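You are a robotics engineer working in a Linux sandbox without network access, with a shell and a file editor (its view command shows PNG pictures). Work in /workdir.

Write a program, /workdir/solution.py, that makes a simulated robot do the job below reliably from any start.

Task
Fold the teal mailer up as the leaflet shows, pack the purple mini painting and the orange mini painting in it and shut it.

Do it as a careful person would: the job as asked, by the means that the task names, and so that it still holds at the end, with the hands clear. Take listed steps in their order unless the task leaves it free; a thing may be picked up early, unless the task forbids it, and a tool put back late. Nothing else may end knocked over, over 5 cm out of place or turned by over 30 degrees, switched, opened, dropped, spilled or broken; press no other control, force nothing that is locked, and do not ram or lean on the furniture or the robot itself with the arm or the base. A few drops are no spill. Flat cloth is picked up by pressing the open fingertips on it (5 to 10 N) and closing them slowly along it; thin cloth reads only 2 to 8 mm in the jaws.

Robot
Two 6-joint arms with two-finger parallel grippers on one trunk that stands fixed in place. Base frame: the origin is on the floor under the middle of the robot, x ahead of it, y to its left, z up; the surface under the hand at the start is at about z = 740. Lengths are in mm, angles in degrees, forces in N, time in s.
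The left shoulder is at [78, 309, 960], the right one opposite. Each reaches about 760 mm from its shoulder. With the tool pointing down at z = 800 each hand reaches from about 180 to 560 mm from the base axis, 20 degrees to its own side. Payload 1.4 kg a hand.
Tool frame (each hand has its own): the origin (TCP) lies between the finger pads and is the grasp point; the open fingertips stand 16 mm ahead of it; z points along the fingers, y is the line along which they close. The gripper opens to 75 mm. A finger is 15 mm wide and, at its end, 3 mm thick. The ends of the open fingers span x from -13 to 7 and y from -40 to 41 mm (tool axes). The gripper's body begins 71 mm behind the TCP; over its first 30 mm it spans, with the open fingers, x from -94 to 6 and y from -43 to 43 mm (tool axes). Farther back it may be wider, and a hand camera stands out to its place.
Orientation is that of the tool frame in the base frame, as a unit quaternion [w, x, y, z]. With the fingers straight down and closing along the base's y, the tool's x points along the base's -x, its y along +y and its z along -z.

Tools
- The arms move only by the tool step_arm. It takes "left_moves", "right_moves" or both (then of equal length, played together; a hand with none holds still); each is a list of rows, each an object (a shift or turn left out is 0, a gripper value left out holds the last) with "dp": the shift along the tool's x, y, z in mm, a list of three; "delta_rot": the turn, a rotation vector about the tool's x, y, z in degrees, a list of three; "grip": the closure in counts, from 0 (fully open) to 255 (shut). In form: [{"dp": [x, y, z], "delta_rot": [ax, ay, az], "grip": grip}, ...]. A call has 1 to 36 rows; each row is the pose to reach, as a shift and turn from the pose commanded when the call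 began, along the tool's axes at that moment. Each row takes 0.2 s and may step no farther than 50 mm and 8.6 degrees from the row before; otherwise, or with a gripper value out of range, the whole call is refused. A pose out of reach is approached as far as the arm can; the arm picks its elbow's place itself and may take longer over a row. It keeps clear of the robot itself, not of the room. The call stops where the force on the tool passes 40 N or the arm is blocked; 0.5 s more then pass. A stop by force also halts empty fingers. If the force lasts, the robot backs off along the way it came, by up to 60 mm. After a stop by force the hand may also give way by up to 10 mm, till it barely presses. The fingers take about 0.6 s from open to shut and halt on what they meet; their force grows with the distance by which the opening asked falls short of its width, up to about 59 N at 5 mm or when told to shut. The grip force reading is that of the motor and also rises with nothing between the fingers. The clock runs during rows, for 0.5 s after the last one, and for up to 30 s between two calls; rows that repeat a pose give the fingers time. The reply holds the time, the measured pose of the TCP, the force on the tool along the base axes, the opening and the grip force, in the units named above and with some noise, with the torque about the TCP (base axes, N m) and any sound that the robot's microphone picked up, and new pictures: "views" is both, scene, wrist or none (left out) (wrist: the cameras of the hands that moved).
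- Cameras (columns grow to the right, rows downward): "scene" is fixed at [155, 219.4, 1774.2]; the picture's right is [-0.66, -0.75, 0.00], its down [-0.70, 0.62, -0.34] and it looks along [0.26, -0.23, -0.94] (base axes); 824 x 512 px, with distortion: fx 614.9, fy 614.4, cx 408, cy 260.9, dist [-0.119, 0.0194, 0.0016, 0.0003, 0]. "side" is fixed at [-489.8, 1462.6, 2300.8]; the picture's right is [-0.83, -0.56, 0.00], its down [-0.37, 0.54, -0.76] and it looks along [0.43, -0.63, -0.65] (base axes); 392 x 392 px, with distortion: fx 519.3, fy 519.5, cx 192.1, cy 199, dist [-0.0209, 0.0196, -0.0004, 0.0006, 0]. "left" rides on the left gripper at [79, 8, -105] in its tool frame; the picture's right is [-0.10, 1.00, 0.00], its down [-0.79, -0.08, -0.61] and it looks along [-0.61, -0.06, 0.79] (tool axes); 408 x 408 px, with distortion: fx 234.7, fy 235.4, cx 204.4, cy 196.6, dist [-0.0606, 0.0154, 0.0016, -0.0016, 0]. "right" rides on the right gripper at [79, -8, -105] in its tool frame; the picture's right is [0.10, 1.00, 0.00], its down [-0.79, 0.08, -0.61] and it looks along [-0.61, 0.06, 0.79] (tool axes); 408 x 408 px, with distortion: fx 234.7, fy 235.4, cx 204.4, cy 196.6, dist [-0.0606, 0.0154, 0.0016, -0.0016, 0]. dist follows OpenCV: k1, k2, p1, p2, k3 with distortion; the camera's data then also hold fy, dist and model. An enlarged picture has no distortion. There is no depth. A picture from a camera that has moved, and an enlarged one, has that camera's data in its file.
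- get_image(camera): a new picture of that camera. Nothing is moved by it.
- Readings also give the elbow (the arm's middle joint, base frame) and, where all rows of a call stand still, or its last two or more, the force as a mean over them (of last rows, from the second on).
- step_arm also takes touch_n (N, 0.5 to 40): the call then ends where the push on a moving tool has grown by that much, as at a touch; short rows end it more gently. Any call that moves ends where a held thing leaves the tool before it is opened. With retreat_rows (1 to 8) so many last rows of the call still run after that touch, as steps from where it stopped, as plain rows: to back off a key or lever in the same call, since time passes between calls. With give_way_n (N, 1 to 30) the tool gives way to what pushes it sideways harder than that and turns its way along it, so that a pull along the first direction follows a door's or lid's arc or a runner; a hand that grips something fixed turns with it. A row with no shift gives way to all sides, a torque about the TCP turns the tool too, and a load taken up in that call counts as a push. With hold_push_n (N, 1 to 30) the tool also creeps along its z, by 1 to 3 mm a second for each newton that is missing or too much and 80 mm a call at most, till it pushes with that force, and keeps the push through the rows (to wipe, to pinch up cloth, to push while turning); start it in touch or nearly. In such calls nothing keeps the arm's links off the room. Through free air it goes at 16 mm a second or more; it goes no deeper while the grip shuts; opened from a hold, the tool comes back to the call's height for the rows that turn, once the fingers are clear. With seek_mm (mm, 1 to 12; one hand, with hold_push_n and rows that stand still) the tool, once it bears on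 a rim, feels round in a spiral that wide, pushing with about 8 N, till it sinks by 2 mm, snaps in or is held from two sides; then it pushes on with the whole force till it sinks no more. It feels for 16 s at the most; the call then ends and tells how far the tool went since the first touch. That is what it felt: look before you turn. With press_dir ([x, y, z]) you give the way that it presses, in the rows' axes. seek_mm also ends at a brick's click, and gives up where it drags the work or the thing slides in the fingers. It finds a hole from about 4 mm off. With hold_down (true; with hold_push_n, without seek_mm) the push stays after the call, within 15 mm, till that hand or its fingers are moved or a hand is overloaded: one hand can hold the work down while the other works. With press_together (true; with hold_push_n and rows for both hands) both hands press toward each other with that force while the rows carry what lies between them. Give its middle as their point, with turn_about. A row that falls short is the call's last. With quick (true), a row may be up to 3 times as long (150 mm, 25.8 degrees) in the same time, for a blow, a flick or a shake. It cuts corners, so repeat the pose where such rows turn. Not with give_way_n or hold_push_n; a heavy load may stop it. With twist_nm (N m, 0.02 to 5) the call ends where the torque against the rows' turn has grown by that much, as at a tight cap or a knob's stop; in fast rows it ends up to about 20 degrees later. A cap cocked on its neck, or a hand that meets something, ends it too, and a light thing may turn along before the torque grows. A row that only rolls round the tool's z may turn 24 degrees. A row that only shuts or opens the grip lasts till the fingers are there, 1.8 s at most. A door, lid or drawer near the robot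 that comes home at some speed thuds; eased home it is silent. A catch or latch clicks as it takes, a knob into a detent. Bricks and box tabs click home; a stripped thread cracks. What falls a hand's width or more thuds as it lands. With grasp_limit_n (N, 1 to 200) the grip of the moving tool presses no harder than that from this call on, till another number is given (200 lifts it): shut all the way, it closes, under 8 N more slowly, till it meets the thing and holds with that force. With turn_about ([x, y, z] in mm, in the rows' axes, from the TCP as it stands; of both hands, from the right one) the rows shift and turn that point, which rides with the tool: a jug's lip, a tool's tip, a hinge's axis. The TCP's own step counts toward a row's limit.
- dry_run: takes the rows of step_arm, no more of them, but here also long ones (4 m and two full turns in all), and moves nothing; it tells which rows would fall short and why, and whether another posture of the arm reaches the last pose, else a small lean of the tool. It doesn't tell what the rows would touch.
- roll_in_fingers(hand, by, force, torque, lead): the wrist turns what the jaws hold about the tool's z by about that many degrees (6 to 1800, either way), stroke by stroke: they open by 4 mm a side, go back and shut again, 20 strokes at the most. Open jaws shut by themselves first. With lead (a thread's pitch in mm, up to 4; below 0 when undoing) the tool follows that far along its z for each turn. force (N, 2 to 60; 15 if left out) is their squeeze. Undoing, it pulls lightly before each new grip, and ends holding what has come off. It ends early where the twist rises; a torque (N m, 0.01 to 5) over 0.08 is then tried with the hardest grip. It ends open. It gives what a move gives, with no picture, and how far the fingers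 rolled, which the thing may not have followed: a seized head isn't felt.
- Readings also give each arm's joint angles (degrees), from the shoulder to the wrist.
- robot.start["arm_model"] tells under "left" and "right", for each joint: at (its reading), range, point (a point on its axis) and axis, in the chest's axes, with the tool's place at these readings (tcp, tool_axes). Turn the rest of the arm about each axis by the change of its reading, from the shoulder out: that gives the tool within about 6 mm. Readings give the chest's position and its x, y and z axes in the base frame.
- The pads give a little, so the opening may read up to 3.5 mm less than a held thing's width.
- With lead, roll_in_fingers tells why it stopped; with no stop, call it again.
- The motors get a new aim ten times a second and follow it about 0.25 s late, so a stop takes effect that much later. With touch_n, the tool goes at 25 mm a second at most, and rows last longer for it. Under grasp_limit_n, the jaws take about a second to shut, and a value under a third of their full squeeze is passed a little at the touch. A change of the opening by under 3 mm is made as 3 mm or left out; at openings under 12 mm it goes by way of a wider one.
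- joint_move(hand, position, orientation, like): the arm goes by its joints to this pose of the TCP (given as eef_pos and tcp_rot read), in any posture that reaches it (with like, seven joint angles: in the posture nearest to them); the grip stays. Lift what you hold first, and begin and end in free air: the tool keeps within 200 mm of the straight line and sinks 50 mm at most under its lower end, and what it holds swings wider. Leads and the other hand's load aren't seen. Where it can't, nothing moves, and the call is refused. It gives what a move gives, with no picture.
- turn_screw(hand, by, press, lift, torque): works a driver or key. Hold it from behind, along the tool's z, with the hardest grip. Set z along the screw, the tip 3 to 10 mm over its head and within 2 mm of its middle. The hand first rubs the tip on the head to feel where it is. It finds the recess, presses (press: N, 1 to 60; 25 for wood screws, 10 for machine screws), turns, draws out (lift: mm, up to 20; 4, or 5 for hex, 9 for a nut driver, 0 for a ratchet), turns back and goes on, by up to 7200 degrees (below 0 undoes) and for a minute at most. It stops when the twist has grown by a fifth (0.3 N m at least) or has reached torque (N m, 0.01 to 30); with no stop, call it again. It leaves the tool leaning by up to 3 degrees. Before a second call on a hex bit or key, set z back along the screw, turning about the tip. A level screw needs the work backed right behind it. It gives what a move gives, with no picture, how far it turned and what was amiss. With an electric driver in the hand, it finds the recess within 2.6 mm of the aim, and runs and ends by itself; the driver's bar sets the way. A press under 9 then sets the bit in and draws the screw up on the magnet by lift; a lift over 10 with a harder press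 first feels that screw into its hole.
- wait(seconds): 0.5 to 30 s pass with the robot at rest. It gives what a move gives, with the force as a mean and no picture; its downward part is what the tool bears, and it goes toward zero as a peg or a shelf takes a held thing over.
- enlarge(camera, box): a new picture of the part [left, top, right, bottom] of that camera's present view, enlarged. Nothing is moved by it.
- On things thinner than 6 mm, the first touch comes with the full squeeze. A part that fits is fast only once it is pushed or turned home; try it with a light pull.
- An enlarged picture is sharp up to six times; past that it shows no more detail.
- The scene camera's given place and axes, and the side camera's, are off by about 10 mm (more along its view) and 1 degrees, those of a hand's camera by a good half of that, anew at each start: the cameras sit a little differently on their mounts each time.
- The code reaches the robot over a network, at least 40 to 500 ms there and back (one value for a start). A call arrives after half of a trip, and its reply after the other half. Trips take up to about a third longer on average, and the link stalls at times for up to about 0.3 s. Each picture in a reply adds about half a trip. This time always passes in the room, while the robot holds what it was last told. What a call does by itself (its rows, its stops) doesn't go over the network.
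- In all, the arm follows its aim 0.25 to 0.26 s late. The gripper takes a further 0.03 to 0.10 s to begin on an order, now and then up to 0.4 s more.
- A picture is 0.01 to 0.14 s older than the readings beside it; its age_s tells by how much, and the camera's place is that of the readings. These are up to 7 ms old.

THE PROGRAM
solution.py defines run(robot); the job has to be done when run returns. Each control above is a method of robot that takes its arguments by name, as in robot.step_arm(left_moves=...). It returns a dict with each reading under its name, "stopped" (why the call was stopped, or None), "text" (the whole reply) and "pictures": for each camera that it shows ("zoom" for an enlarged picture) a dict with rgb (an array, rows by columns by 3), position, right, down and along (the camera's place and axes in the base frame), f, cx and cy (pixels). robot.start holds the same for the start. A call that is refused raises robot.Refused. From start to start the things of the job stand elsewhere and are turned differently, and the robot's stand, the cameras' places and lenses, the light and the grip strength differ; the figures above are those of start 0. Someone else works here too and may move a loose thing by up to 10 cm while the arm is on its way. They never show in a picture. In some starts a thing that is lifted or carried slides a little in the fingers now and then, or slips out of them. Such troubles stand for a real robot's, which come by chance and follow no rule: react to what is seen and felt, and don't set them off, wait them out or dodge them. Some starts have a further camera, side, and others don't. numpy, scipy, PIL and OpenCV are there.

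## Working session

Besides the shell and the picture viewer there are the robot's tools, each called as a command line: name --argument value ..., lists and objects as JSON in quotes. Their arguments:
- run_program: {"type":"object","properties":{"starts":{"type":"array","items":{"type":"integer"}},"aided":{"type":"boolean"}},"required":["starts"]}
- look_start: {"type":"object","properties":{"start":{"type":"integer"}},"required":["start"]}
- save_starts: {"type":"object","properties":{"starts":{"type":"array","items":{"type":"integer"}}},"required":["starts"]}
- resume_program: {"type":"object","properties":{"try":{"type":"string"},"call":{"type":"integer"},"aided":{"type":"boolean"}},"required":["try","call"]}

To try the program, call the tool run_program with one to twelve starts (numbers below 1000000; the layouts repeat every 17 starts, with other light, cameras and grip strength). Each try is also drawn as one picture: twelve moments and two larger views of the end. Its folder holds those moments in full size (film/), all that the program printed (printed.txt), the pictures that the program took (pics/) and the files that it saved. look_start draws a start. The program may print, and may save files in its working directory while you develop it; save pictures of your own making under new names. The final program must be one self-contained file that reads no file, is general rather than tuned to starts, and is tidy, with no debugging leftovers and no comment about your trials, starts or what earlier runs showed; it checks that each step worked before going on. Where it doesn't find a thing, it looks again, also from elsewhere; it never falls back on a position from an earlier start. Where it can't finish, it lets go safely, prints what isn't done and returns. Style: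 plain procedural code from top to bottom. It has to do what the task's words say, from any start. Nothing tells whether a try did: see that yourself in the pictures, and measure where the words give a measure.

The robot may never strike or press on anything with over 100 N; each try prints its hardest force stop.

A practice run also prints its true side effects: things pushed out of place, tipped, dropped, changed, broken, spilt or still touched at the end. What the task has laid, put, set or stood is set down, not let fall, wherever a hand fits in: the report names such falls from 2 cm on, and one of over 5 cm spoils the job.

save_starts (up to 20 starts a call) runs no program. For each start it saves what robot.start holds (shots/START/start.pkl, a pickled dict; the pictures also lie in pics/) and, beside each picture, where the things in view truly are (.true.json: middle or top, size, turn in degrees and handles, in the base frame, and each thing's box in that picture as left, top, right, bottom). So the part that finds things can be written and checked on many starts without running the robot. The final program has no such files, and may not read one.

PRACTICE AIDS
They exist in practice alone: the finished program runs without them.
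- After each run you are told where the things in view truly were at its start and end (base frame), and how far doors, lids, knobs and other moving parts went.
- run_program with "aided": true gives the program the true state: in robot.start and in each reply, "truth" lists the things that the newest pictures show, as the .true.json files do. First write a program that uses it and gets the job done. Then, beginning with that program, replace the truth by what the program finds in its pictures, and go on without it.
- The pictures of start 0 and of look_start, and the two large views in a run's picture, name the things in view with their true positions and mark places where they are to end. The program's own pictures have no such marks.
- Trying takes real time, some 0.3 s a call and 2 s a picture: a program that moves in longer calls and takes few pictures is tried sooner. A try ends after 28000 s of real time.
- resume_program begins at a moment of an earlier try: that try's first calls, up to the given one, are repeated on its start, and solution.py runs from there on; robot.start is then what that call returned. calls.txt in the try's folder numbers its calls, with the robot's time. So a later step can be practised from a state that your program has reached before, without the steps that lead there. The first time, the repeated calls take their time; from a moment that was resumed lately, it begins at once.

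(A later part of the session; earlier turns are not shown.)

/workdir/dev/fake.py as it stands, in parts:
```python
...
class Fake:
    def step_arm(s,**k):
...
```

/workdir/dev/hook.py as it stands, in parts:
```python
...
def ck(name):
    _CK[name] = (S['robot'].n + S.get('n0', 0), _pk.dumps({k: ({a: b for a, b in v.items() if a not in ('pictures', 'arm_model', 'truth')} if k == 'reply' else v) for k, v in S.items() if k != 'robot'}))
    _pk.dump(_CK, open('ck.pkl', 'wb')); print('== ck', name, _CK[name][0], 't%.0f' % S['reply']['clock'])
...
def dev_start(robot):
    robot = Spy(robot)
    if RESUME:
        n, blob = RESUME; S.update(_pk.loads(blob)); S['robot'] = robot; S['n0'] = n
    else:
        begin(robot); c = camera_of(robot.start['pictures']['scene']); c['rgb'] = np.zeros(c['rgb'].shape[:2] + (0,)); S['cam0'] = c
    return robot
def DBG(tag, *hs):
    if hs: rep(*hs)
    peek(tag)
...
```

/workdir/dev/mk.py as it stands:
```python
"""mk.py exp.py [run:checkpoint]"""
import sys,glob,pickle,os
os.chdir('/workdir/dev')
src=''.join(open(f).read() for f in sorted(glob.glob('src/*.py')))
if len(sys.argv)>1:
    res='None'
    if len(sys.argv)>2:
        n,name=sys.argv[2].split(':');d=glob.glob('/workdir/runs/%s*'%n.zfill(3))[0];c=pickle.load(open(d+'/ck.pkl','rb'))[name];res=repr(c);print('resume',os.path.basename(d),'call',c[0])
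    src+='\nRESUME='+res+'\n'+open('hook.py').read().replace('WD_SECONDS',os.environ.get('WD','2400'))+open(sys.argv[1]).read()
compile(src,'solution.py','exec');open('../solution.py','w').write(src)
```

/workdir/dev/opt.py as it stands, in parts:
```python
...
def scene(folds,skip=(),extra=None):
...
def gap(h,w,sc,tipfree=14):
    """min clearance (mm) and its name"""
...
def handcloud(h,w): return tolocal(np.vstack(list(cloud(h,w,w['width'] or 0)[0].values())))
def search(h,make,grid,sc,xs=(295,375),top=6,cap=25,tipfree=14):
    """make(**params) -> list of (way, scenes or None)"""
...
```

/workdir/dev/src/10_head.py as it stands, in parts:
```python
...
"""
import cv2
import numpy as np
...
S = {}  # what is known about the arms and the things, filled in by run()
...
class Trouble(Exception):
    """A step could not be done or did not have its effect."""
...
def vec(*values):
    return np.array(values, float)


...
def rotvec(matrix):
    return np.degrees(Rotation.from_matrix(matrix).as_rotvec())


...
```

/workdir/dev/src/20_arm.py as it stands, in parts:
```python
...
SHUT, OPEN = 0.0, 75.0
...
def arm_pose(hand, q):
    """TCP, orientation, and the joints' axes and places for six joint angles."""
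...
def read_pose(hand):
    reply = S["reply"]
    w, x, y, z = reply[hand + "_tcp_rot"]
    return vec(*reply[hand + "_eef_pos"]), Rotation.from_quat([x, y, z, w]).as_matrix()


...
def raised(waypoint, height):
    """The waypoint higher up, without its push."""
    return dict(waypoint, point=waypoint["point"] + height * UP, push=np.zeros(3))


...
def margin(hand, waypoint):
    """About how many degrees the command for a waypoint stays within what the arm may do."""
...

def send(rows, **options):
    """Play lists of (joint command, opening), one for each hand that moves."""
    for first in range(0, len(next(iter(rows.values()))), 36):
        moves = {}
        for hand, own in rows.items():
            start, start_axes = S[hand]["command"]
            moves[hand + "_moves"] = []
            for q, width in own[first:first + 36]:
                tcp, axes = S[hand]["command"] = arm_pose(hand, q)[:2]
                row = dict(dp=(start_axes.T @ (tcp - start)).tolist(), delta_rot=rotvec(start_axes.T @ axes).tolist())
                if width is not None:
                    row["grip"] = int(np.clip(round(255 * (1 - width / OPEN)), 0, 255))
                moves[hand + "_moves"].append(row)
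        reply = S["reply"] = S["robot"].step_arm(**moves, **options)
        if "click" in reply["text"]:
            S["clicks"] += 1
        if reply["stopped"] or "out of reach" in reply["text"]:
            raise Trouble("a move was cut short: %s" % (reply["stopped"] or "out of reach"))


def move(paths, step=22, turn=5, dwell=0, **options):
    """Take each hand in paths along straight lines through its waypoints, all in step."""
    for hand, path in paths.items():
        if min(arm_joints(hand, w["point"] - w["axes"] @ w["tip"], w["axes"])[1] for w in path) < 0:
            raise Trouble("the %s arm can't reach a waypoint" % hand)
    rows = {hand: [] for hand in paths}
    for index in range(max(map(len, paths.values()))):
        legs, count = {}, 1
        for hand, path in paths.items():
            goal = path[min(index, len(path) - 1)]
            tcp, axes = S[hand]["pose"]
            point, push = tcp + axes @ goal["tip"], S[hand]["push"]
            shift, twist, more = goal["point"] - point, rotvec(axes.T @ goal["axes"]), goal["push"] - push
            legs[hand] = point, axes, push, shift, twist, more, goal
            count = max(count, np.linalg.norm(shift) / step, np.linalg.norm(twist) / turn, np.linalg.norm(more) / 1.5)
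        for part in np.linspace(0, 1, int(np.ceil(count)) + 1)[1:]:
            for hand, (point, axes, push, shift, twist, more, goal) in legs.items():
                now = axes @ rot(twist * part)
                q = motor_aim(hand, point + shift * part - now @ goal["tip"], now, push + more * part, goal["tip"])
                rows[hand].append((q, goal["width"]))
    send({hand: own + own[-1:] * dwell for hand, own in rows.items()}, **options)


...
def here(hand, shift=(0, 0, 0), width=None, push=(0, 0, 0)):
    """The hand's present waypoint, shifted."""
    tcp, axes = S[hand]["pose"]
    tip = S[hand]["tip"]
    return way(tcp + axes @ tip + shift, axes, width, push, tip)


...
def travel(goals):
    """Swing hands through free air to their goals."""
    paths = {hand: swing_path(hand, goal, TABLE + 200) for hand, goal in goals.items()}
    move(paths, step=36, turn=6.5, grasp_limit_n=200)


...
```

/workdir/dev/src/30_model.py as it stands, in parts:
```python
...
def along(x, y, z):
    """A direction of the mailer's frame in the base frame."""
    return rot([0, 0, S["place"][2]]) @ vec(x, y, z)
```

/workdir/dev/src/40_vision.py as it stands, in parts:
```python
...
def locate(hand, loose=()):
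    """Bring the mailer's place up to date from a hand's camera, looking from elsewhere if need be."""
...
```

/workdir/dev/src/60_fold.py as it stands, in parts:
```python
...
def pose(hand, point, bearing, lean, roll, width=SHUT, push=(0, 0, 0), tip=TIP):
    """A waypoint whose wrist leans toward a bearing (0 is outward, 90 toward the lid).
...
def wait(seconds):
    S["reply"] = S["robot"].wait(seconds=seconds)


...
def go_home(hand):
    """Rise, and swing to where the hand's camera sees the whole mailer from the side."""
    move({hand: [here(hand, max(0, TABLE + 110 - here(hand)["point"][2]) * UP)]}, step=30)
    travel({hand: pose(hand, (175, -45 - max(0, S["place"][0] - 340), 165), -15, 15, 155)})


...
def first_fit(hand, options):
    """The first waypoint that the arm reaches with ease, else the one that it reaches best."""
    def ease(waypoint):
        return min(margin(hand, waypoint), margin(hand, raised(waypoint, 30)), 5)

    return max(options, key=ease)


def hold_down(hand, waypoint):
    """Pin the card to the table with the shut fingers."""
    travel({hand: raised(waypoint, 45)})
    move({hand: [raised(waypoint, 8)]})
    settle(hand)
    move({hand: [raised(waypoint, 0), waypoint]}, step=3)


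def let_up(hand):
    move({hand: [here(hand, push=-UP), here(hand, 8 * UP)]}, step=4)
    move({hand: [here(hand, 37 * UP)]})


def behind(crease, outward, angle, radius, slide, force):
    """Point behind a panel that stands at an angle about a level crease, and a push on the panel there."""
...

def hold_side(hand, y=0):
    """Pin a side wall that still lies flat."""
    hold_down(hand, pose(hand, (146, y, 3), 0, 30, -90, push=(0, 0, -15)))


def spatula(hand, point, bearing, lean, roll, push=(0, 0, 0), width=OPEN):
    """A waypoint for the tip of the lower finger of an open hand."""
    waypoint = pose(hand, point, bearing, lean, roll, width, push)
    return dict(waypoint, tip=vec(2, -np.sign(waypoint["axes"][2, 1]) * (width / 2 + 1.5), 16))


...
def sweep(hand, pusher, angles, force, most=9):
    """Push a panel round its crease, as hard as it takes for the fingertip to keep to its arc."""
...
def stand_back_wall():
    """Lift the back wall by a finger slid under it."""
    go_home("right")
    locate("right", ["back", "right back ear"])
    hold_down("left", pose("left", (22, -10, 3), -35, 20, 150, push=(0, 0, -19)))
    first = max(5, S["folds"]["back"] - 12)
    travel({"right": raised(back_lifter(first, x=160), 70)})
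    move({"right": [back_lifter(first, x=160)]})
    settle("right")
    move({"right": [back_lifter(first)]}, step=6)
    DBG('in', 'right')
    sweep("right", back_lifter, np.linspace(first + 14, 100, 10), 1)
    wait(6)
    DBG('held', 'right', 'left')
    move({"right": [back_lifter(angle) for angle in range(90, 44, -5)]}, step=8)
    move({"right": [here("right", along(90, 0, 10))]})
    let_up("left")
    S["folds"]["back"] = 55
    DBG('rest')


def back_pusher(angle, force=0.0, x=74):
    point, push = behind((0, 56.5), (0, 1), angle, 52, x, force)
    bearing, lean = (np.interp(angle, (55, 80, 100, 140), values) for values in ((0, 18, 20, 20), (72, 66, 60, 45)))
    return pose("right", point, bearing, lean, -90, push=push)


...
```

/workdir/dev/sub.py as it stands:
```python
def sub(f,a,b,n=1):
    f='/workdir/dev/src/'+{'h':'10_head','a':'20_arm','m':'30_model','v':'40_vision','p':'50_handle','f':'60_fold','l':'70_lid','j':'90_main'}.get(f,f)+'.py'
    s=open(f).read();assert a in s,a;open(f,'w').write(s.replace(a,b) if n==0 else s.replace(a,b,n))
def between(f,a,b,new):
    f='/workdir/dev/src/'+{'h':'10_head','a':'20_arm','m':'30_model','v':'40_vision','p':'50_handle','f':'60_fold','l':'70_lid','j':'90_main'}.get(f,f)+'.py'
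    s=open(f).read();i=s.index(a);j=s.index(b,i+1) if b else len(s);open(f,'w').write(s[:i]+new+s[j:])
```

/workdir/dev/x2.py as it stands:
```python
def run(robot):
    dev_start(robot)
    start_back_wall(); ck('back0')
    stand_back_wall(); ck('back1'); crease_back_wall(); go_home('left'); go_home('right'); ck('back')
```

resume_program --try "036_start11" --call 158 --aided true

```text
start 11: the program crashed; ended at 254 s after 6 calls; force stops 0; side effects: gift box right back ear is still touched; picture: runs/037_start11/film.png
truly, at the start (base frame, mm): teal mailer middle [405.0, 61.0, 741.0], turned -70.0 degrees; purple mini painting middle [314.0, -186.0, 749.0], turned -115.0 degrees; teal mailer inside top [409.0, 62.0, 743.0], turned -70.0 degrees; orange mini painting middle [477.0, -279.0, 749.0], turned 2.0 degrees; teal mailer left front ear middle [285.0, 134.0, 741.0], turned to -0.0 degrees (shut 90.0, open 0.0); teal mailer front wall middle [323.0, 30.0, 741.0], turned to 0.0 degrees (shut 90.0, open 0.0); teal mailer left outer wall middle [363.0, 173.0, 741.0], turned to -0.0 degrees (shut 90.0, open 0.0); teal mailer left wall top middle [351.0, 206.0, 741.0], turned to 0.0 degrees (shut 90.0, open 0.0); teal mailer right front ear middle [362.0, -72.0, 741.0], turned to -0.0 degrees (shut 90.0, open 0.0); teal mailer left inner wall middle [339.0, 238.0, 741.0], turned to 0.0 degrees (shut 90.0, open 0.0); teal mailer right inner wall middle [471.0, -117.0, 741.0], turned to 0.0 degrees (shut 90.0, open 0.0); teal mailer left back ear middle [448.0, 194.0, 741.0], turned to 0.0 degrees (shut 90.0, open 0.0); teal mailer right wall top middle [459.0, -84.0, 741.0], turned to 0.0 degrees (shut 90.0, open 0.0); teal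 mailer back wall middle [488.0, 91.0, 741.0], turned to -0.0 degrees (shut 90.0, open 0.0); teal mailer right outer wall middle [447.0, -52.0, 741.0], turned to -0.0 degrees (shut 90.0, open 0.0); teal mailer right back ear middle [524.0, -12.0, 741.0], turned to 0.0 degrees (shut 90.0, open 0.0)
truly, at the end (base frame, mm): teal mailer middle [344.0, 41.0, 742.0], turned -90.0 degrees; purple mini painting middle [278.0, -337.0, 749.0], turned 179.0 degrees; teal mailer inside top [348.0, 41.0, 744.0], turned -90.0 degrees; orange mini painting middle [498.0, -341.0, 749.0], turned -1.0 degrees; teal mailer right back ear middle [430.0, -67.0, 754.0], turned to 29.1 degrees (shut 90.0, open 0.0); teal mailer right lid wing middle [518.0, -61.0, 742.0], turned to 0.1 degrees (shut 90.0, open 0.0); teal mailer right outer wall middle [343.0, -79.0, 742.0], turned to 0.1 degrees (shut 90.0, open 0.0); teal mailer right wall top middle [343.0, -114.0, 743.0], turned to -0.0 degrees (shut 90.0, open 0.0); teal mailer right inner wall middle [343.0, -149.0, 743.0], turned to -0.0 degrees (shut 90.0, open 0.0); teal mailer back wall middle [432.0, 40.0, 742.0], turned to -0.4 degrees (shut 90.0, open 0.0); teal mailer lid middle [518.0, 40.0, 742.0], turned to 0.5 degrees (shut 90.0, open 0.0); teal mailer right front ear middle [256.0, -69.0, 742.0], turned to 0.0 degrees (shut 90.0, open 0.0); teal mailer left front ear middle [258.0, 151.0, 742.0], turned to 0.1 degrees (shut 90.0, open 0.0); teal mailer left wall top middle [345.0, 195.0, 742.0], turned to 0.0 degrees (shut 90.0, open 0.0); teal mailer left inner wall middle [345.0, 230.0, 742.0], turned to -0.0 degrees (shut 90.0, open 0.0); teal mailer left outer wall middle [344.0, 161.0, 742.0], turned to 0.0 degrees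 (shut 90.0, open 0.0)
truly, parts that move: teal mailer left front ear turns from 90 (shut) to 0 (open) degrees: -0 at the start, -0 to 0.1 on the way, 0.1 at the end; teal mailer front wall turns from 90 (shut) to 0 (open) degrees: 0 at the start, 0 to 0 on the way, -0 at the end; teal mailer left outer wall turns from 90 (shut) to 0 (open) degrees: -0 at the start, -0 to -0 on the way, 0 at the end; teal mailer left wall top turns from 90 (shut) to 0 (open) degrees: 0 at the start, 0 to 0 on the way, 0 at the end; teal mailer right front ear turns from 90 (shut) to 0 (open) degrees: -0 at the start, -0 to -0 on the way, 0 at the end; teal mailer left inner wall turns from 90 (shut) to 0 (open) degrees: 0 at the start, 0 to 0 on the way, -0 at the end; teal mailer right inner wall turns from 90 (shut) to 0 (open) degrees: 0 at the start, 0 to 0 on the way, -0 at the end; teal mailer left back ear turns from 90 (shut) to 0 (open) degrees: 0 at the start, 0 to 0 on the way, 0 at the end
  >> stopped in row 9 (right hand): the held thing left the tool; the commanded pose is now the measured one
Traceback (most recent call last):
  File "solution.py", line 1199, in run
    start_back_wall(); ck('back0')
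    ~~~~~~~~~~~~~~~^^
  File "solution.py", line 1039, in start_back_wall
    move({"right": [grip(0, width) for width in (30, 20, 10, 3)]}, step=3)
    ~~~~^^^^^^^^^^^^^^^^^^^^^^^^^^^^^^^^^^^^^^^^^^^^^^^^^^^^^^^^^^^^^^^^^^
  File "solution.py", line 251, in move
    send({hand: own + own[-1:] * dwell for hand, own in rows.items()}, **options)
    ~~~~^^^^^^^^^^^^^^^^^^^^^^^^^^^^^^^^^^^^^^^^^^^^^^^^^^^^^^^^^^^^^^^^^^^^^^^^^
  File "solution.py", line 228, in send
    raise Trouble("a move was cut short: %s" % (reply["stopped"] or "out of reach"))
<run_path>.Trouble: a move was cut short: stopped in row 9 (right hand): the held thing left the tool; the commanded pose is now the measured one
```

View /workdir/runs/037_start11/film.png

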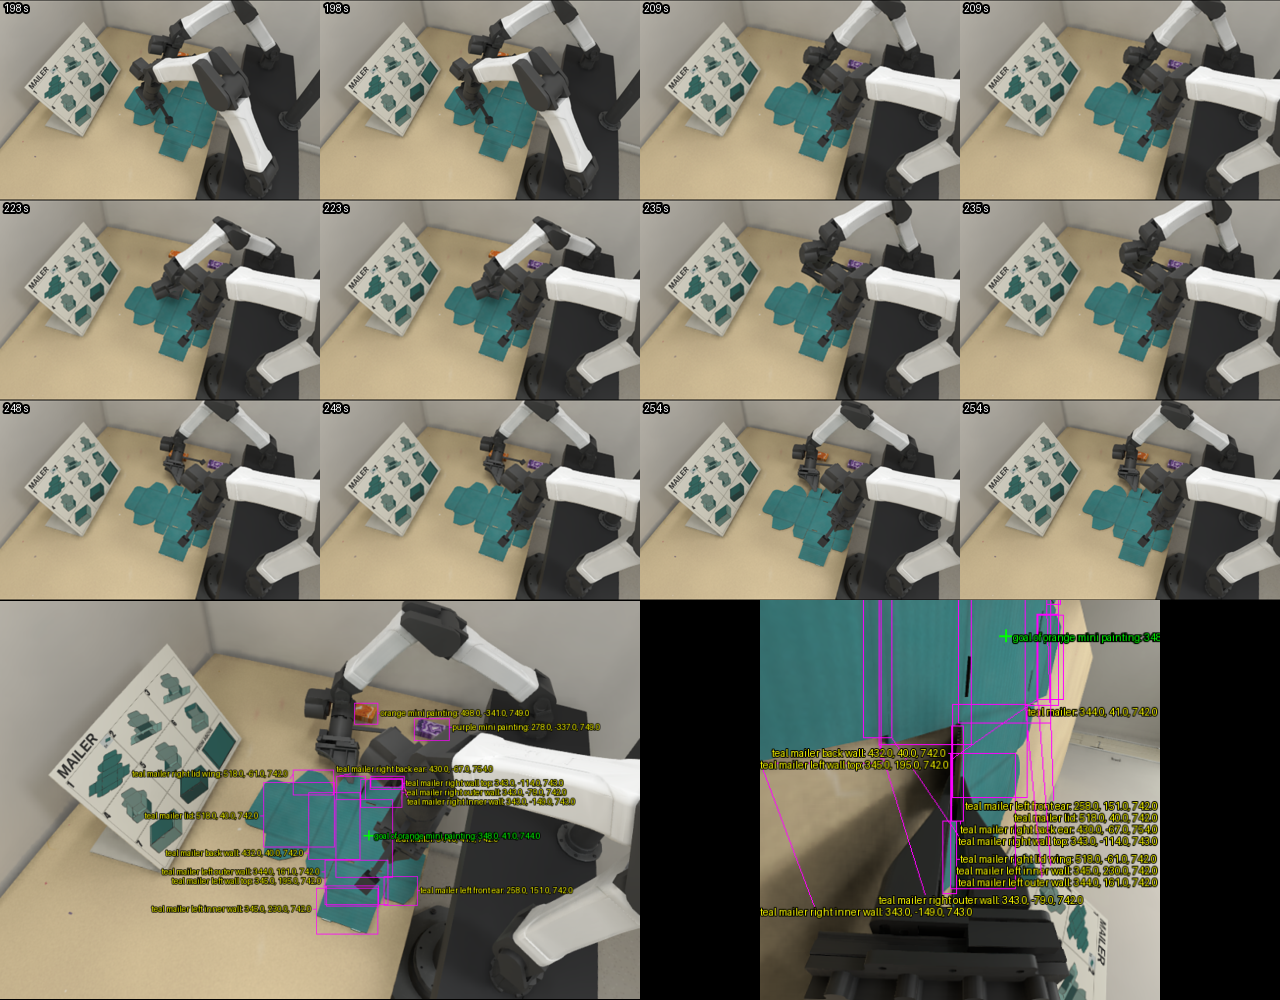

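```bash
cd /workdir/runs/037_start11; ls . film pics; tail -8 calls.txt | cut -c1-300
```

```text
.:
calls.txt
film
film.png
pics
printed.txt
solution.py

film:
00_198s.png
01_198s.png
02_209s.png
03_209s.png
04_223s.png
05_223s.png
06_235s.png
07_235s.png
08_248s.png
09_248s.png
10_254s.png
11_254s.png

pics:
191_zoom.json
191_zoom.png
157 239.6 s get_image
158 240.0 s enlarge
159 244.6 s step_arm
160 246.1 s step_arm
161 247.1 s step_arm
162 248.0 s step_arm
163 250.4 s step_arm
164 253.8 s step_arm
```

```bash
cd /workdir/dev; cat sub.py; python3 - <<'E'
from sub import *
between('a','def send(','def move(','''def send(rows, **options):
    """Play lists of (joint command, opening), one for each hand that moves.

    Card that comes away from a finger pad ends a call early; the rest is then played on.
    """
    done, total = 0, len(next(iter(rows.values())))
    for _ in range(total // 30 + 8):
        steps = {}
        for hand, own in rows.items():
            start, start_axes = S[hand]["command"]
            poses = [arm_pose(hand, q)[:2] for q, _ in own[done:done + 33]]
            steps[hand] = vec(*[np.r_[start_axes.T @ (tcp - start), rotvec(start_axes.T @ axes)] for tcp, axes in poses])
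            S[hand]["command"] = poses[-1]
        extra = int(max(max(np.linalg.norm(own[0, :3]) / 48, np.linalg.norm(own[0, 3:]) / 8.4) for own in steps.values()))
        moves = {}
        for hand, own in steps.items():
            eased = [own[0] * (k + 1) / (extra + 1) for k in range(extra)] + list(own)
            moves[hand + "_moves"] = [dict(dp=step[:3].tolist(), delta_rot=step[3:].tolist()) for step in eased]
            for row, (_, width) in zip(moves[hand + "_moves"][extra:], rows[hand][done:]):
                if width is not None:
                    row["grip"] = int(np.clip(round(255 * (1 - width / OPEN)), 0, 255))
        reply = S["reply"] = S["robot"].step_arm(**moves, **options)
        S["clicks"] += "click" in reply["text"]
        if reply["stopped"] and "left the tool" in reply["text"]:
            done = min(total - 1, done + max(0, int(re.search(r"in row (\\d+)", reply["text"])[1]) - 1 - extra))
            for hand in rows:
                S[hand]["command"] = read_pose(hand)
        elif reply["stopped"] or "out of reach" in reply["text"]:
            raise Trouble("a move was cut short: %s" % (reply["stopped"] or "out of reach"))
        else:
            done += 33
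            if done >= total:
                return
    raise Trouble("a move was cut short again and again")


''')
sub('h','import cv2','import re\n\nimport cv2')
E
grep -n "def move" src/20_arm.py; python3 mk.py x2.py 36:ear
```

```text
def sub(f,a,b,n=1):
    f='/workdir/dev/src/'+{'h':'10_head','a':'20_arm','m':'30_model','v':'40_vision','p':'50_handle','f':'60_fold','l':'70_lid','j':'90_main'}.get(f,f)+'.py'
    s=open(f).read();assert a in s,a;open(f,'w').write(s.replace(a,b) if n==0 else s.replace(a,b,n))
def between(f,a,b,new):
    f='/workdir/dev/src/'+{'h':'10_head','a':'20_arm','m':'30_model','v':'40_vision','p':'50_handle','f':'60_fold','l':'70_lid','j':'90_main'}.get(f,f)+'.py'
    s=open(f).read();i=s.index(a);j=s.index(b,i+1) if b else len(s);open(f,'w').write(s[:i]+new+s[j:])
178:def move(paths, step=22, turn=5, dwell=0, **options):
resume 036_start11 call 158
```

resume_program --try "036_start11" --call 158 --aided true

```text
start 11: the program ran to its end; ended at 406 s after 84 calls; force stops 0; side effects: none; picture: runs/038_start11/film.png
truly, at the start (base frame, mm): teal mailer middle [405.0, 61.0, 741.0], turned -70.0 degrees; purple mini painting middle [314.0, -186.0, 749.0], turned -115.0 degrees; teal mailer inside top [409.0, 62.0, 743.0], turned -70.0 degrees; orange mini painting middle [477.0, -279.0, 749.0], turned 2.0 degrees; teal mailer left front ear middle [285.0, 134.0, 741.0], turned to -0.0 degrees (shut 90.0, open 0.0); teal mailer front wall middle [323.0, 30.0, 741.0], turned to 0.0 degrees (shut 90.0, open 0.0); teal mailer left outer wall middle [363.0, 173.0, 741.0], turned to -0.0 degrees (shut 90.0, open 0.0); teal mailer left wall top middle [351.0, 206.0, 741.0], turned to 0.0 degrees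 (shut 90.0, open 0.0); teal mailer right front ear middle [362.0, -72.0, 741.0], turned to -0.0 degrees (shut 90.0, open 0.0); teal mailer left inner wall middle [339.0, 238.0, 741.0], turned to 0.0 degrees (shut 90.0, open 0.0); teal mailer right inner wall middle [471.0, -117.0, 741.0], turned to 0.0 degrees (shut 90.0, open 0.0); teal mailer left back ear middle [448.0, 194.0, 741.0], turned to 0.0 degrees (shut 90.0, open 0.0); teal mailer right wall top middle [459.0, -84.0, 741.0], turned to 0.0 degrees (shut 90.0, open 0.0); teal mailer back wall middle [488.0, 91.0, 741.0], turned to -0.0 degrees (shut 90.0, open 0.0); teal mailer right outer wall middle [447.0, -52.0, 741.0], turned to -0.0 degrees (shut 90.0, open 0.0); teal mailer right back ear middle [524.0, -12.0, 741.0], turned to 0.0 degrees (shut 90.0, open 0.0)
truly, at the end (base frame, mm): teal mailer middle [319.0, 55.0, 742.0], turned -104.0 degrees; purple mini painting middle [278.0, -337.0, 749.0], turned 179.0 degrees; teal mailer inside top [323.0, 54.0, 743.0], turned -104.0 degrees; orange mini painting middle [498.0, -341.0, 749.0], turned -1.0 degrees; teal mailer right inner wall middle [274.0, -129.0, 742.0], turned to -0.0 degrees (shut 90.0, open 0.0); teal mailer right wall top middle [282.0, -95.0, 742.0], turned to -0.0 degrees (shut 90.0, open 0.0); teal mailer right lid wing middle [424.0, -74.0, 832.0], turned to -2.3 degrees (shut 90.0, open 0.0); teal mailer right back ear middle [361.0, -67.0, 770.0], turned to 18.5 degrees (shut 90.0, open 0.0); teal mailer left front ear middle [261.0, 183.0, 742.0], turned to 1.4 degrees (shut 90.0, open 0.0); teal mailer right outer wall middle [290.0, -61.0, 742.0], turned to 0.0 degrees (shut 90.0, open 0.0); teal mailer left wall top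 middle [356.0, 205.0, 742.0], turned to 1.3 degrees (shut 90.0, open 0.0); teal mailer left inner wall middle [364.0, 239.0, 742.0], turned to -0.0 degrees (shut 90.0, open 0.0); teal mailer left outer wall middle [348.0, 172.0, 742.0], turned to -0.0 degrees (shut 90.0, open 0.0); teal mailer right front ear middle [208.0, -31.0, 742.0], turned to 0.0 degrees (shut 90.0, open 0.0); teal mailer left back ear middle [419.0, 144.0, 764.0], turned to -0.5 degrees (shut 90.0, open 0.0); teal mailer left lid wing middle [471.0, 121.0, 832.0], turned to 0.1 degrees (shut 90.0, open 0.0)
truly, parts that move: teal mailer left front ear turns from 90 (shut) to 0 (open) degrees: -0 at the start, -0 to 2.1 on the way, 1.4 at the end; teal mailer front wall turns from 90 (shut) to 0 (open) degrees: 0 at the start, 0 to 0 on the way, 0 at the end; teal mailer left outer wall turns from 90 (shut) to 0 (open) degrees: -0 at the start, -0.1 to 2.3 on the way, -0 at the end; teal mailer left wall top turns from 90 (shut) to 0 (open) degrees: 0 at the start, 0 to 2 on the way, 1.3 at the end; teal mailer right front ear turns from 90 (shut) to 0 (open) degrees: -0 at the start, -0 to -0 on the way, 0 at the end; teal mailer left inner wall turns from 90 (shut) to 0 (open) degrees: 0 at the start, 0 to 0 on the way, -0 at the end; teal mailer right inner wall turns from 90 (shut) to 0 (open) degrees: 0 at the start, 0 to 0 on the way, -0 at the end; teal mailer left back ear turns from 90 (shut) to 0 (open) degrees: 0 at the start, -0.6 to 0.1 on the way, -0.5 at the end
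  >> stopped in row 9 (right hand): the held thing left the tool; the commanded pose is now the measured one
   t257 r [93.7 91.2 18.1] e[-4.  -0.8  8.7] o2.4/21.9
  T257 grip box [346.0, 42.0, 742.0] -91.0 0 BW=-1 L=1 RBE=30
   t269 r [97.4 64.  34.6] e[-0.3 -6.4 -0.5] o2.7/22.8
  T269 held box [347.0, 42.0, 741.0] -93.0 0 BW=51 RBE=30
  T275 rest box [348.0, 41.0, 742.0] -92.0 0 BW=24 RBE=18
== ck back0 175 t275
   t306 r [75.5 97.7  3.7] e[ 2.5 -0.8 -2.5] o74.8/0.1
  T306 in box [348.0, 41.0, 741.0] -92.0 0 BW=24 RBE=20
[27:F1.8 e2,-3,-7][35:F2.6 e2,-3,-8][35:F3.3 e2,-4,-8][43:F3.9 e2,-4,-9][51:F4.4 e2,-5,-10][60:F4.8 e4,-4,-11][68:F5.1 e8,-2,-10][76:F5.4 e10,-1,-10][84:F5.8 e11,1,-10][92:F5.9 e11,0,-10][100:F6.2 e12,2,-9]   t325 r [85.4 55.  40.2] e[12.4  1.9 -9.4] o75.1/0.9 l [-28.2 -12.8   4.8] e[-6.2 -2.8  1.8] o0.0/39.2
  T325 held box [346.0, 41.0, 741.0] -93.0 0 BW=96 L=-4 RBE=19 RLW=-14
  T335 rest box [346.0, 41.0, 741.0] -93.0 0 BW=50 RBE=19 RLW=-5 TF=-1
== ck back1 209 t335
   t363 r [76.4 95.9 32.1] e[ 2.4 -0.9 -2.7] o0.0/39.6
  T363 in box [346.0, 41.0, 742.0] -93.0 0 BW=50 RBE=22 RLW=-5 TF=-1
[55:F1.0 e2,-2,-3][65:F1.1 e0,1,-0][74:F1.3 e1,0,-2][84:F1.7 e3,2,-3][93:F2.0 e5,2,-3][103:F2.4 e8,3,-2][112:F1.6 e8,-3,-6][122:F0.6 e9,-3,-9][131:F0.0 e8,2,-8][141:F0.0 e8,5,-5]   t384 r [81.9 23.  33. ] e[ 7.9  3.7 -5.1] o0.0/39.5 l [-149.    37.7    4.9] e[-2.  -1.1  1.9] o0.0/39.8
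  T384 held box [319.0, 55.0, 744.0] -104.0 2 BW=80 LFE=2 LOW=2 LWTp=2 L=1 RBE=18 RLW=-1 TF=-1
  T394 rest box [319.0, 55.0, 742.0] -104.0 0 BW=50 LFE=1 LWTp=1 L=1 RBE=18 RLW=-2 TF=-1
== ck back 242 t406
```

```bash
cd /workdir/dev; cat opt.py o1.py clr.py; cat fake.py | head -40
```

```text
from clr import *
import clr,itertools
from functools import lru_cache
def _pts(n):
    c=vec(*PANELS[n][3]);g=np.stack(np.meshgrid(np.arange(c[:,0].min(),c[:,0].max(),3),np.arange(c[:,1].min(),c[:,1].max(),3)),-1).reshape(-1,2)
    g=g[[cv2.pointPolygonTest(np.float32(c),tuple(map(float,p)),False)>=0 for p in g]]
    return np.vstack([np.c_[g,np.full(len(g),1.5)],EDGES[n][0]])
PT={n:_pts(n) for n in PANELS}
def scene(folds,skip=(),extra=None):
    fr=panel_frames(vec(0,0,0),folds);P=[];N=[]
    for n in fr:
        p=PT[n]@fr[n][0].T+fr[n][1]-(0,0,TABLE)
        if n in skip or p[:,2].max()<4: continue
        P.append(p);N+=[n]*len(p)
    if extra is not None: P.append(extra);N+=['other']*len(extra)
    if not P: P=[vec([0,0,-500])];N=['none']
    return cKDTree(np.vstack(P)),N
def tolocal(P): return (P-at(0,0,0))@rot([0,0,S['place'][2]])
def gap(h,w,sc,tipfree=14):
    """min clearance (mm) and its name"""
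    c,q,m=cloud(h,w,w['width'] or 0);best=(99,'')
    R=w['axes'];p=w['point']-R@w['tip']
    for part,P in c.items():
        if part=='tip': continue
        k=1
        if part=='fin':
            z=((P-p)@R)[:,2];P=P[z<16-tipfree][::3];k=2
        else: P=P[::2]
        L=tolocal(P);best=min(best,((L[:,2].min()-3)*k,part+'/table'))
        for t,N in sc:
            d,i=t.query(L,distance_upper_bound=40)
            j=d.argmin()
            if d[j]<40: best=min(best,((d[j]-1.5)*k,part+'/'+ab(N[i[j]])))
    return best
def handcloud(h,w): return tolocal(np.vstack(list(cloud(h,w,w['width'] or 0)[0].values())))
def search(h,make,grid,sc,xs=(295,375),top=6,cap=25,tipfree=14):
    """make(**params) -> list of (way, scenes or None)"""
    out=[]
    for vals in itertools.product(*grid.values()):
        kw=dict(zip(grid,vals));m=99
        for x in xs:
            S['place']=vec(x,20,-90);ws=make(**kw);m=min([m]+[margin(h,w) for w,_ in ws])
            if m<2: break
        if m<2: continue
        g=(99,'')
        for w,s in ws:
            g=min(g,gap(h,w,s or sc,tipfree))
            if g[0]<1: break
        out.append((float(round(min(g[0],cap,2.5*m),1)),round(m),round(g[0]),g[1],kw))
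    out.sort(key=lambda o:(-o[0],-o[1]))
    for o in out[:top]: print(o)
    if not out: print('none')
from opt import *
def lifter(a,r,x,b,lean,rho):
    p,push=behind((0,56.5),(0,1),a,r,x,4);p[2]=max(p[2],5)
    return spatula('right',p,b,lean,-90-rho,push)
S['place']=vec(350,20,-90)
for A in (88,98):
  sc=[scene(dict(back=a,lid=l),extra=handcloud('right',lifter(a,48,76,0,72,.55*a))) for a,l in((30,0),(70,0),(A-10,0),(A,3))]
  search('left',lambda x,y,b,lean,roll:[(pose('left',(x,y,2),b,lean,roll,push=(0,0,-19)),None)],dict(x=(15,28),y=(-10,3),b=(-35,-20,0),lean=(20,30,40),roll=(-180,-30,0,120,150)),sc,top=5)
import glob
exec(''.join(open(f).read() for f in sorted(glob.glob('/workdir/dev/src/*.py'))))
from scipy.spatial import cKDTree
np.set_printoptions(precision=0,suppress=True,linewidth=200)
def _box(x0,x1,y0,y1,z0,z1,s=5):
    g=np.stack(np.meshgrid(*[np.linspace(a,b,max(2,int((b-a)/s)+1)) for a,b in((x0,x1),(y0,y1),(z0,z1))],indexing='ij'),-1)
    m=np.ones(g.shape[:3],bool);m[1:-1,1:-1,1:-1]=0;return g[m]
ZS=[-60,-50,-47,-40,-30,-20,-10,0,16]
_F=np.vstack([_box(np.interp(z,ZS,[-95,-95,-95,-73,-55,-42,-31,-20,-3]),7,0,np.interp(z,ZS,[23,23,21,17,13,9.5,7,5,2.5]),z,z,2.5) for z in np.arange(16,-60,-2.)])
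def _caps(a,b,r):
    L=np.linalg.norm(b-a);d=(b-a)/L;u=unit(np.cross(d,vec(.3,.5,.8)));v=np.cross(d,u)
    return np.array([a+d*s+r*(u*cos(t)+v*sin(t)) for s in np.arange(0,L+1,8) for t in range(0,360,15)])
_B=np.vstack([_box(-95,7,-43,43,-84,-56),_caps(vec(-44,0,-84),vec(-44,0,-200),29),_box(-95,-70,-15,15,-105,-84)])
_C=np.vstack([_caps(vec(-16,0,-119),vec(75,0,-119),5),_box(72,99,-20,20,-132,-104)])
def cloud(h,w,width):
    R=w['axes'];p=w['point']-R@w['tip'];q,m=arm_joints(h,p,R);J=arm_pose(h,q)[3]
    f=np.vstack([_F+(0,width/2,0),(_F+(0,width/2,0))*(1,-1,1)])
    tipm=f[:,2]>6
    return {'tip':f[tipm]@R.T+p,'fin':f[~tipm]@R.T+p,'body':_B@R.T+p,'cam':_C@R.T+p,'arm':np.vstack([_caps(J[4]+unit(J[4]-J[3])*30,J[3],42),_caps(J[3],J[2],38)])},q,m
def pdist(P,name,fr):
    L=(P-fr[1])@fr[0];c=vec(*PANELS[name][3]);n=np.roll(c,-1,0);e=n-c
    t=np.clip((((L[:,None,:2]-c)*e).sum(2))/(e*e).sum(1),0,1);d=np.linalg.norm(L[:,None,:2]-c-t[...,None]*e,axis=2).min(1)
    x,y=L[:,0,None],L[:,1,None]
    ins=(((c[:,1]>y)!=(n[:,1]>y))&(x<c[:,0]+(y-c[:,1])*e[:,0]/(e[:,1]+1e-9))).sum(1)%2==1
    return np.hypot(np.where(ins,0,d),np.maximum(abs(L[:,2]-1.5)-1.5,0)).min()
def ab(n): return ''.join(w[0] for w in n.split()).upper() if ' ' in n else n
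def clear(tag,folds,lim=10,**hands):
    fr=panel_frames(S['place'],folds);out=[];cl={}
    for h,w in hands.items():
        c,q,m=cloud(h,w,w['width'] or 0);cl[h]=np.vstack(list(c.values()));o=[f'{h[0]} m{m:.0f}']
        if m<3: o.append(str(q))
        for part,P in c.items():
            if part!='tip' and P[:,2].min()-TABLE<lim and part!='fin' or part=='fin' and P[:,2].min()-TABLE<4: o.append(f'{part}/table {P[:,2].min()-TABLE:.0f}')
            if part=='tip': continue
            b=P[(P[:,2]>800)&(P[:,2]<930)]
            if len(b) and b[:,0].min()<175 and part!='arm': o.append(f'{part}/beam x{b[:,0].min():.0f}')
            Pn=P[np.linalg.norm(P-at(0,0,50),axis=1)<330]
            for n in fr:
                if not len(Pn): break
                d=pdist(Pn,n,fr[n])
                if d<(lim if part!='fin' else lim*.4): o.append(f'{part}/{ab(n)} {d:.0f}')
        if h=='right' and cl[h][:,1].min()<-390: o.append('ymin %.0f'%cl[h][:,1].min())
        out.append(' '.join(o))
    if len(cl)==2:
        d=cKDTree(cl['left']).query(cl['right'])[0].min();out.append('hands %.0f'%d)
    print(tag,' | '.join(out))
S.update(place=vec(370,20,-90),left=dict(zero=np.zeros(6)),right=dict(zero=np.zeros(6)))
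X,Y=vec(0,-1,0),vec(1,0,0)
"""run step code without physics: reports IK limits"""
from clr import *
import clr,sys
class Fake:
    def step_arm(s,**k):
        r=dict(S['reply'],text='',stopped=None)
        for h in SIDE:
            if h+'_moves' in k:
                p,R=S[h]['command'];q=Rotation.from_matrix(R).as_quat();r[h+'_eef_pos']=p;r[h+'_tcp_rot']=[q[3],*q[:3]]
                pr=np.zeros(3);rr=np.eye(3)
                for row in k[h+'_moves']:
                    if 'grip' in row: r[h+'_opening']=max(75*(1-row['grip']/255),s.stop)
                    d=np.linalg.norm(vec(*row['dp'])-pr);a=np.linalg.norm(rotvec(rr.T@rot(row['delta_rot'])));pr=vec(*row['dp']);rr=rot(row['delta_rot'])
                    if d>50 or a>8.6: print('  ROW too long',h,round(d),round(a,1),s.where())
        return r
    def where(s):
        f=sys._getframe();o=[]
        while f: o.append('%s:%d'%(f.f_code.co_name,f.f_lineno));f=f.f_back
        return [x for x in o if not x.startswith(('where','step_arm','send','move','<','ma'))][:2]
    def wait(s,seconds): return S['reply']
    stop=58
    start={h+k:v for h in SIDE for k,v in(('_eef_pos',[300,280*SIDE[h],950]),('_tcp_rot',[0,0,1,0]),('_opening',75))}
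clr.locate=lambda *a,**k:None;clr.settle=lambda *a:None;clr.DBG=lambda *a:None;clr.ZOOM=clr.DBG2=lambda *a:None;clr.true_tip=lambda h:clr.here(h)["point"]
_ma=clr.motor_aim;LOW={}
def ma(h,tcp,axes,push,tip):
    q=_ma(h,tcp,axes,push,tip);m=min(arm_joints(h,tcp,axes)[1],arm_joints(h,*arm_pose(h,q)[:2])[1]+2)
    k=(h,*S['robot'].where())
    if m<3 and m<LOW.get(k,(9,))[0]: LOW[k]=(round(m),q.round())
    return q
clr.motor_aim=ma
def trial(f,places=((300,20,-90),(350,20,-90),(430,30,-90))):
    for p in places:
        begin(Fake());S['place']=vec(*p);S['table']=dict(near=p[0]-135,far=p[0]+300,right=-450);LOW.clear()
        try: f()
        except Trouble as e: print(p,'TROUBLE',e,__import__('traceback').format_exc().split('\n')[-5:-3])
        print(p,LOW)
```

```bash
cd /workdir/dev; cat > o2.py <<'E'
from opt import *
S['place']=vec(350,20,-90)
for A in (125,141):
  sc=[scene({'back':a,'lid':l,'right back ear':18},extra=handcloud('right',back_pusher(a,2))) for a,l in((A,3),(100,0))]
  print(A)
  search('left',lambda x,y,b,lean,roll:[(pose('left',(x,y,2),b,lean,roll,push=(0,0,-15)),None)],dict(x=(30,60),y=(-45,),b=(-40,-20),lean=(35,45,55),roll=(-180,-120,-90,-60,0,60)),sc,top=6)
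  search('left',lambda x,y,b,lean,roll:[(pose('left',(x,y,2),b,lean,roll,push=(0,0,-15)),None)],dict(x=(30,60),y=(-90,),b=(-20,0),lean=(35,45,55),roll=(-180,-120,-90,-60,0,60)),sc,top=4)
E
time python3 o2.py
```

```text
125
none
none
141
none
none
real	0m0.752s
user	0m0.754s
sys	0m0.082s
```

```bash
cd /workdir/dev; cat > o2.py <<'E'
from opt import *
S['place']=vec(350,20,-90)
for A in (125,141):
 sc=[scene({'back':a,'lid':l,'right back ear':18},extra=handcloud('right',back_pusher(a,2))) for a,l in((A,3),(100,0))]
 for xs in ((300,),(345,375)):
  print(A,xs)
  search('left',lambda x,y,b,lean,roll:[(pose('left',(x,y,2),b,lean,roll,push=(0,0,-12)),None)],dict(x=(30,60,80),y=(-45,-20,-80),b=(-40,-20,0,15),lean=(35,45,55,65),roll=(-180,-120,-90,-60,0,60,90,150)),sc,top=6,xs=xs)
E
time python3 o2.py
```

```text
125 (300,)
(-0.5, 5, -1, 'body/LW', {'x': 80, 'y': -20, 'b': 0, 'lean': 35, 'roll': 150})
(-0.6, 9, -1, 'body/LW', {'x': 60, 'y': -20, 'b': 15, 'lean': 45, 'roll': 150})
(-0.6, 5, -1, 'arm/flap', {'x': 60, 'y': -20, 'b': -20, 'lean': 35, 'roll': 150})
(-0.6, 5, -1, 'body/LW', {'x': 80, 'y': -20, 'b': 0, 'lean': 45, 'roll': 150})
(-0.8, 5, -1, 'arm/flap', {'x': 30, 'y': -20, 'b': -20, 'lean': 35, 'roll': 150})
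(-0.8, 4, -1, 'body/LW', {'x': 80, 'y': -20, 'b': -20, 'lean': 35, 'roll': 150})
125 (345, 375)
(11.8, 5, 13, 'fin/table', {'x': 80, 'y': -80, 'b': 15, 'lean': 45, 'roll': 150})
(10.7, 4, 13, 'fin/table', {'x': 60, 'y': -80, 'b': 15, 'lean': 45, 'roll': 150})
(9.6, 4, 12, 'arm/LW', {'x': 30, 'y': -80, 'b': 15, 'lean': 45, 'roll': 150})
(6.6, 5, 7, 'fin/table', {'x': 60, 'y': -45, 'b': -40, 'lean': 35, 'roll': -60})
(6.6, 5, 7, 'fin/table', {'x': 80, 'y': -45, 'b': -40, 'lean': 35, 'roll': -60})
(6.6, 4, 7, 'fin/table', {'x': 30, 'y': -45, 'b': -40, 'lean': 35, 'roll': -60})
141 (300,)
(-2.1, 3, -2, 'fin/LBE', {'x': 80, 'y': -20, 'b': 0, 'lean': 45, 'roll': -90})
(-2.3, 21, -2, 'fin/LW', {'x': 60, 'y': -20, 'b': 15, 'lean': 45, 'roll': -180})
(-2.3, 18, -2, 'fin/LW', {'x': 80, 'y': -20, 'b': 0, 'lean': 35, 'roll': -180})
(-2.3, 13, -2, 'fin/back', {'x': 60, 'y': -45, 'b': 15, 'lean': 55, 'roll': -120})
(-2.3, 12, -2, 'fin/back', {'x': 60, 'y': -20, 'b': 15, 'lean': 35, 'roll': -90})
(-2.3, 11, -2, 'fin/lid', {'x': 80, 'y': -45, 'b': 15, 'lean': 35, 'roll': -180})
141 (345, 375)
(0.9, 5, 1, 'body/LW', {'x': 80, 'y': -45, 'b': -40, 'lean': 35, 'roll': -60})
(-0.6, 4, -1, 'body/LW', {'x': 60, 'y': -80, 'b': 15, 'lean': 45, 'roll': 150})
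(-0.9, 5, -1, 'body/LW', {'x': 80, 'y': -80, 'b': 15, 'lean': 45, 'roll': 150})
(-0.9, 4, -1, 'body/flap', {'x': 30, 'y': -80, 'b': 15, 'lean': 45, 'roll': 150})
(-0.9, 3, -1, 'body/LW', {'x': 80, 'y': -80, 'b': 15, 'lean': 35, 'roll': 150})
(-1.0, 5, -1, 'cam/flap', {'x': 60, 'y': -45, 'b': -40, 'lean': 35, 'roll': -60})
real	1m23.994s
user	1m24.082s
sys	0m0.047s
```

```bash
cd /workdir/dev; cat > o2.py <<'E'
from opt import *
S['place']=vec(350,20,-90)
def P(a,r,x,b,lean,roll):
    p,push=behind((0,56.5),(0,1),a,r,x,2)
    return pose('right',p,b,lean,roll,push=push)
for A,x in ((45,85),(70,76),(95,68),(120,60),(146,55)):
  sc=[scene({'back':A,'right back ear':18})]
  print(A)
  search('right',lambda b,lean,roll:[(P(A,115,x,b,lean,roll),None)],dict(b=(0,10,20,30,40),lean=(30,45,60,70,80,90),roll=(-150,-120,-90,-60,-30,0)),sc,top=7,xs=(300,375),cap=14)
E
time python3 o2.py
```

```text
45
(-1.5, 8, -2, 'fin/RW', {'b': 10, 'lean': 30, 'roll': -150})
(-2.1, 28, -2, 'fin/RW', {'b': 0, 'lean': 60, 'roll': -120})
(-2.1, 18, -2, 'fin/RW', {'b': 10, 'lean': 45, 'roll': -150})
(-2.1, 17, -2, 'fin/RW', {'b': 10, 'lean': 30, 'roll': -30})
(-2.1, 13, -2, 'fin/RW', {'b': 0, 'lean': 45, 'roll': 0})
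(-2.1, 7, -2, 'fin/RW', {'b': 0, 'lean': 80, 'roll': -60})
(-2.1, 3, -2, 'fin/RW', {'b': 10, 'lean': 45, 'roll': -60})
70
(-0.2, 7, 0, 'fin/RW', {'b': 10, 'lean': 80, 'roll': -60})
(-1.6, 10, -2, 'fin/RW', {'b': 20, 'lean': 60, 'roll': 0})
(-1.9, 24, -2, 'fin/RW', {'b': 10, 'lean': 45, 'roll': 0})
(-1.9, 18, -2, 'fin/RW', {'b': 10, 'lean': 30, 'roll': -90})
(-2.0, 43, -2, 'fin/RW', {'b': 0, 'lean': 45, 'roll': -60})
(-2.1, 34, -2, 'fin/RW', {'b': 0, 'lean': 30, 'roll': -60})
(-2.1, 27, -2, 'fin/RW', {'b': 10, 'lean': 60, 'roll': -90})
95
(9.9, 9, 10, 'fin/RW', {'b': 30, 'lean': 45, 'roll': -150})
(8.1, 3, 11, 'fin/RW', {'b': 30, 'lean': 45, 'roll': -60})
(8.0, 10, 8, 'fin/RW', {'b': 20, 'lean': 70, 'roll': -60})
(7.9, 18, 8, 'fin/RW', {'b': 20, 'lean': 70, 'roll': 0})
(7.8, 26, 8, 'fin/RW', {'b': 20, 'lean': 60, 'roll': 0})
(7.7, 13, 8, 'fin/lid', {'b': 30, 'lean': 45, 'roll': 0})
(7.7, 8, 8, 'fin/RW', {'b': 30, 'lean': 45, 'roll': -30})
120
(14.0, 39, 14, 'fin/lid', {'b': 20, 'lean': 45, 'roll': -30})
(14.0, 37, 15, 'fin/lid', {'b': 10, 'lean': 30, 'roll': -150})
(14.0, 36, 16, 'fin/lid', {'b': 20, 'lean': 45, 'roll': -60})
(14.0, 35, 16, 'fin/lid', {'b': 20, 'lean': 45, 'roll': -90})
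(14.0, 33, 16, 'fin/lid', {'b': 20, 'lean': 30, 'roll': -120})
(14.0, 32, 15, 'fin/lid', {'b': 20, 'lean': 30, 'roll': -90})
(14.0, 30, 18, 'fin/lid', {'b': 30, 'lean': 30, 'roll': 0})
146
(14.0, 32, 27, 'fin/lid', {'b': 40, 'lean': 30, 'roll': -30})
(14.0, 31, 19, 'fin/lid', {'b': 30, 'lean': 45, 'roll': -30})
(14.0, 30, 29, 'fin/lid', {'b': 40, 'lean': 30, 'roll': -60})
(14.0, 29, 24, 'fin/lid', {'b': 30, 'lean': 30, 'roll': -60})
(14.0, 29, 25, 'fin/lid', {'b': 30, 'lean': 30, 'roll': -30})
(14.0, 29, 18, 'fin/lid', {'b': 30, 'lean': 60, 'roll': -150})
(14.0, 29, 28, 'fin/lid', {'b': 40, 'lean': 30, 'roll': -90})
real	0m13.443s
user	0m13.360s
sys	0m0.094s
```

```bash
cd /workdir/dev; python3 - <<'E'
from sub import *
between('f','def back_pusher(',None,'''def back_pusher(angle, force=0.0, out=0):
    """Pushes high up, on the lid and its wing, where the least force does it."""
    x, bearing, lean = (np.interp(angle, (50, 75, 100, 125, 145), values)
                        for values in ((112, 106, 86, 64, 56), (0, 8, 20, 20, 20), (70, 68, 60, 45, 35)))
    point, push = behind((0, 56.5), (0, 1), angle, 120, x + out, force)
    return pose("right", point, bearing, lean, -90, push=push)


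def crease_back_wall():
    """Bend the back wall far over, so that it springs back to upright."""
    hold_side("left", -40)
    go_home("right")
    locate("right", ["back", "right back ear"])
    first = max(30, int(S["folds"]["back"]) - 10)
    travel({"right": raised(back_pusher(first, out=70), 40)})
    move({"right": [back_pusher(first, out=70), back_pusher(first)]}, step=10)
    DBG('in', 'right')
    sweep("right", back_pusher, np.linspace(first + 15, 150, 12), 1, most=5)
    wait(8)
    DBG('held', 'right', 'left')
    move({"right": [back_pusher(angle) for angle in range(145, 74, -5)]}, step=12)
    move({"right": [here("right", along(70, 0, 20))]})
    let_up("left")
    S["folds"]["back"] = 84
    DBG('rest')
''')
sub('f','push=(0, 0, -15)))','push=(0, 0, -19)))')
E
cat > o2.py <<'E'
from opt import *
for x in (300,375):
  S['place']=vec(x,20,-90)
  for A in (40,60,80,100,120,150):
    w=back_pusher(A,2);print(x,A,round(margin('right',w)),gap('right',w,[scene({'back':A,'right back ear':18})]))
  w=pose('left', (146, -40, 3), 0, 30, -90, push=(0, 0, -19));print(margin('left',w),[gap('left',w,[scene({'back':A})]) for A in (100,120,135,148)])
E
python3 o2.py; cat > x2.py <<'E'
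def run(robot):
    dev_start(robot)
    crease_back_wall(); go_home('left'); go_home('right'); ck('back')
E
python3 mk.py x2.py 38:back1
```

```text
300 40 17 (np.float64(-1.8112610448011814), 'fin/RW')
300 60 18 (np.float64(-1.9924058414610775), 'fin/RW')
300 80 21 (np.float64(-1.7442462516639816), 'fin/RW')
300 100 29 (np.float64(8.429569007961684), 'fin/RW')
300 120 35 (np.float64(12.913478910790166), 'fin/RW')
300 150 17 (np.float64(24.674707946870807), 'fin/lid')
-3.3302762372127384 [(np.float64(19.561211305964434), 'fin/table'), (np.float64(16.811047528557108), 'body/LW'), (np.float64(15.180925508655097), 'body/LW'), (np.float64(19.561211305964434), 'fin/table')]
375 40 16 (np.float64(-1.8112610448011814), 'fin/RW')
375 60 18 (np.float64(-1.9924058414610775), 'fin/RW')
375 80 22 (np.float64(-1.7442462516639816), 'fin/RW')
375 100 16 (np.float64(8.429569007961684), 'fin/RW')
375 120 34 (np.float64(12.913478910790166), 'fin/RW')
375 150 36 (np.float64(24.674707946870807), 'fin/lid')
20.467705436466833 [(np.float64(19.561211305964434), 'fin/table'), (np.float64(16.811047528557108), 'body/LW'), (np.float64(15.180925508655097), 'body/LW'), (np.float64(19.561211305964434), 'fin/table')]
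resume 038_start11 call 209
```

```bash
cd /workdir/dev; python3 - <<'E'
from sub import *
between('f','def hold_side(','def spatula(','''def hold_side(hand, ys):
    """Pin a side wall that still lies flat."""
    hold_down(hand, first_fit(hand, [pose(hand, (146, y, 3), 0, 30, -90, push=(0, 0, -19)) for y in ys]))


''')
sub('f','hold_side("left", -40)','hold_side("left", range(-40, 41, 20))')
E
python3 mk.py x2.py 38:back1
```

```text
resume 038_start11 call 209
```

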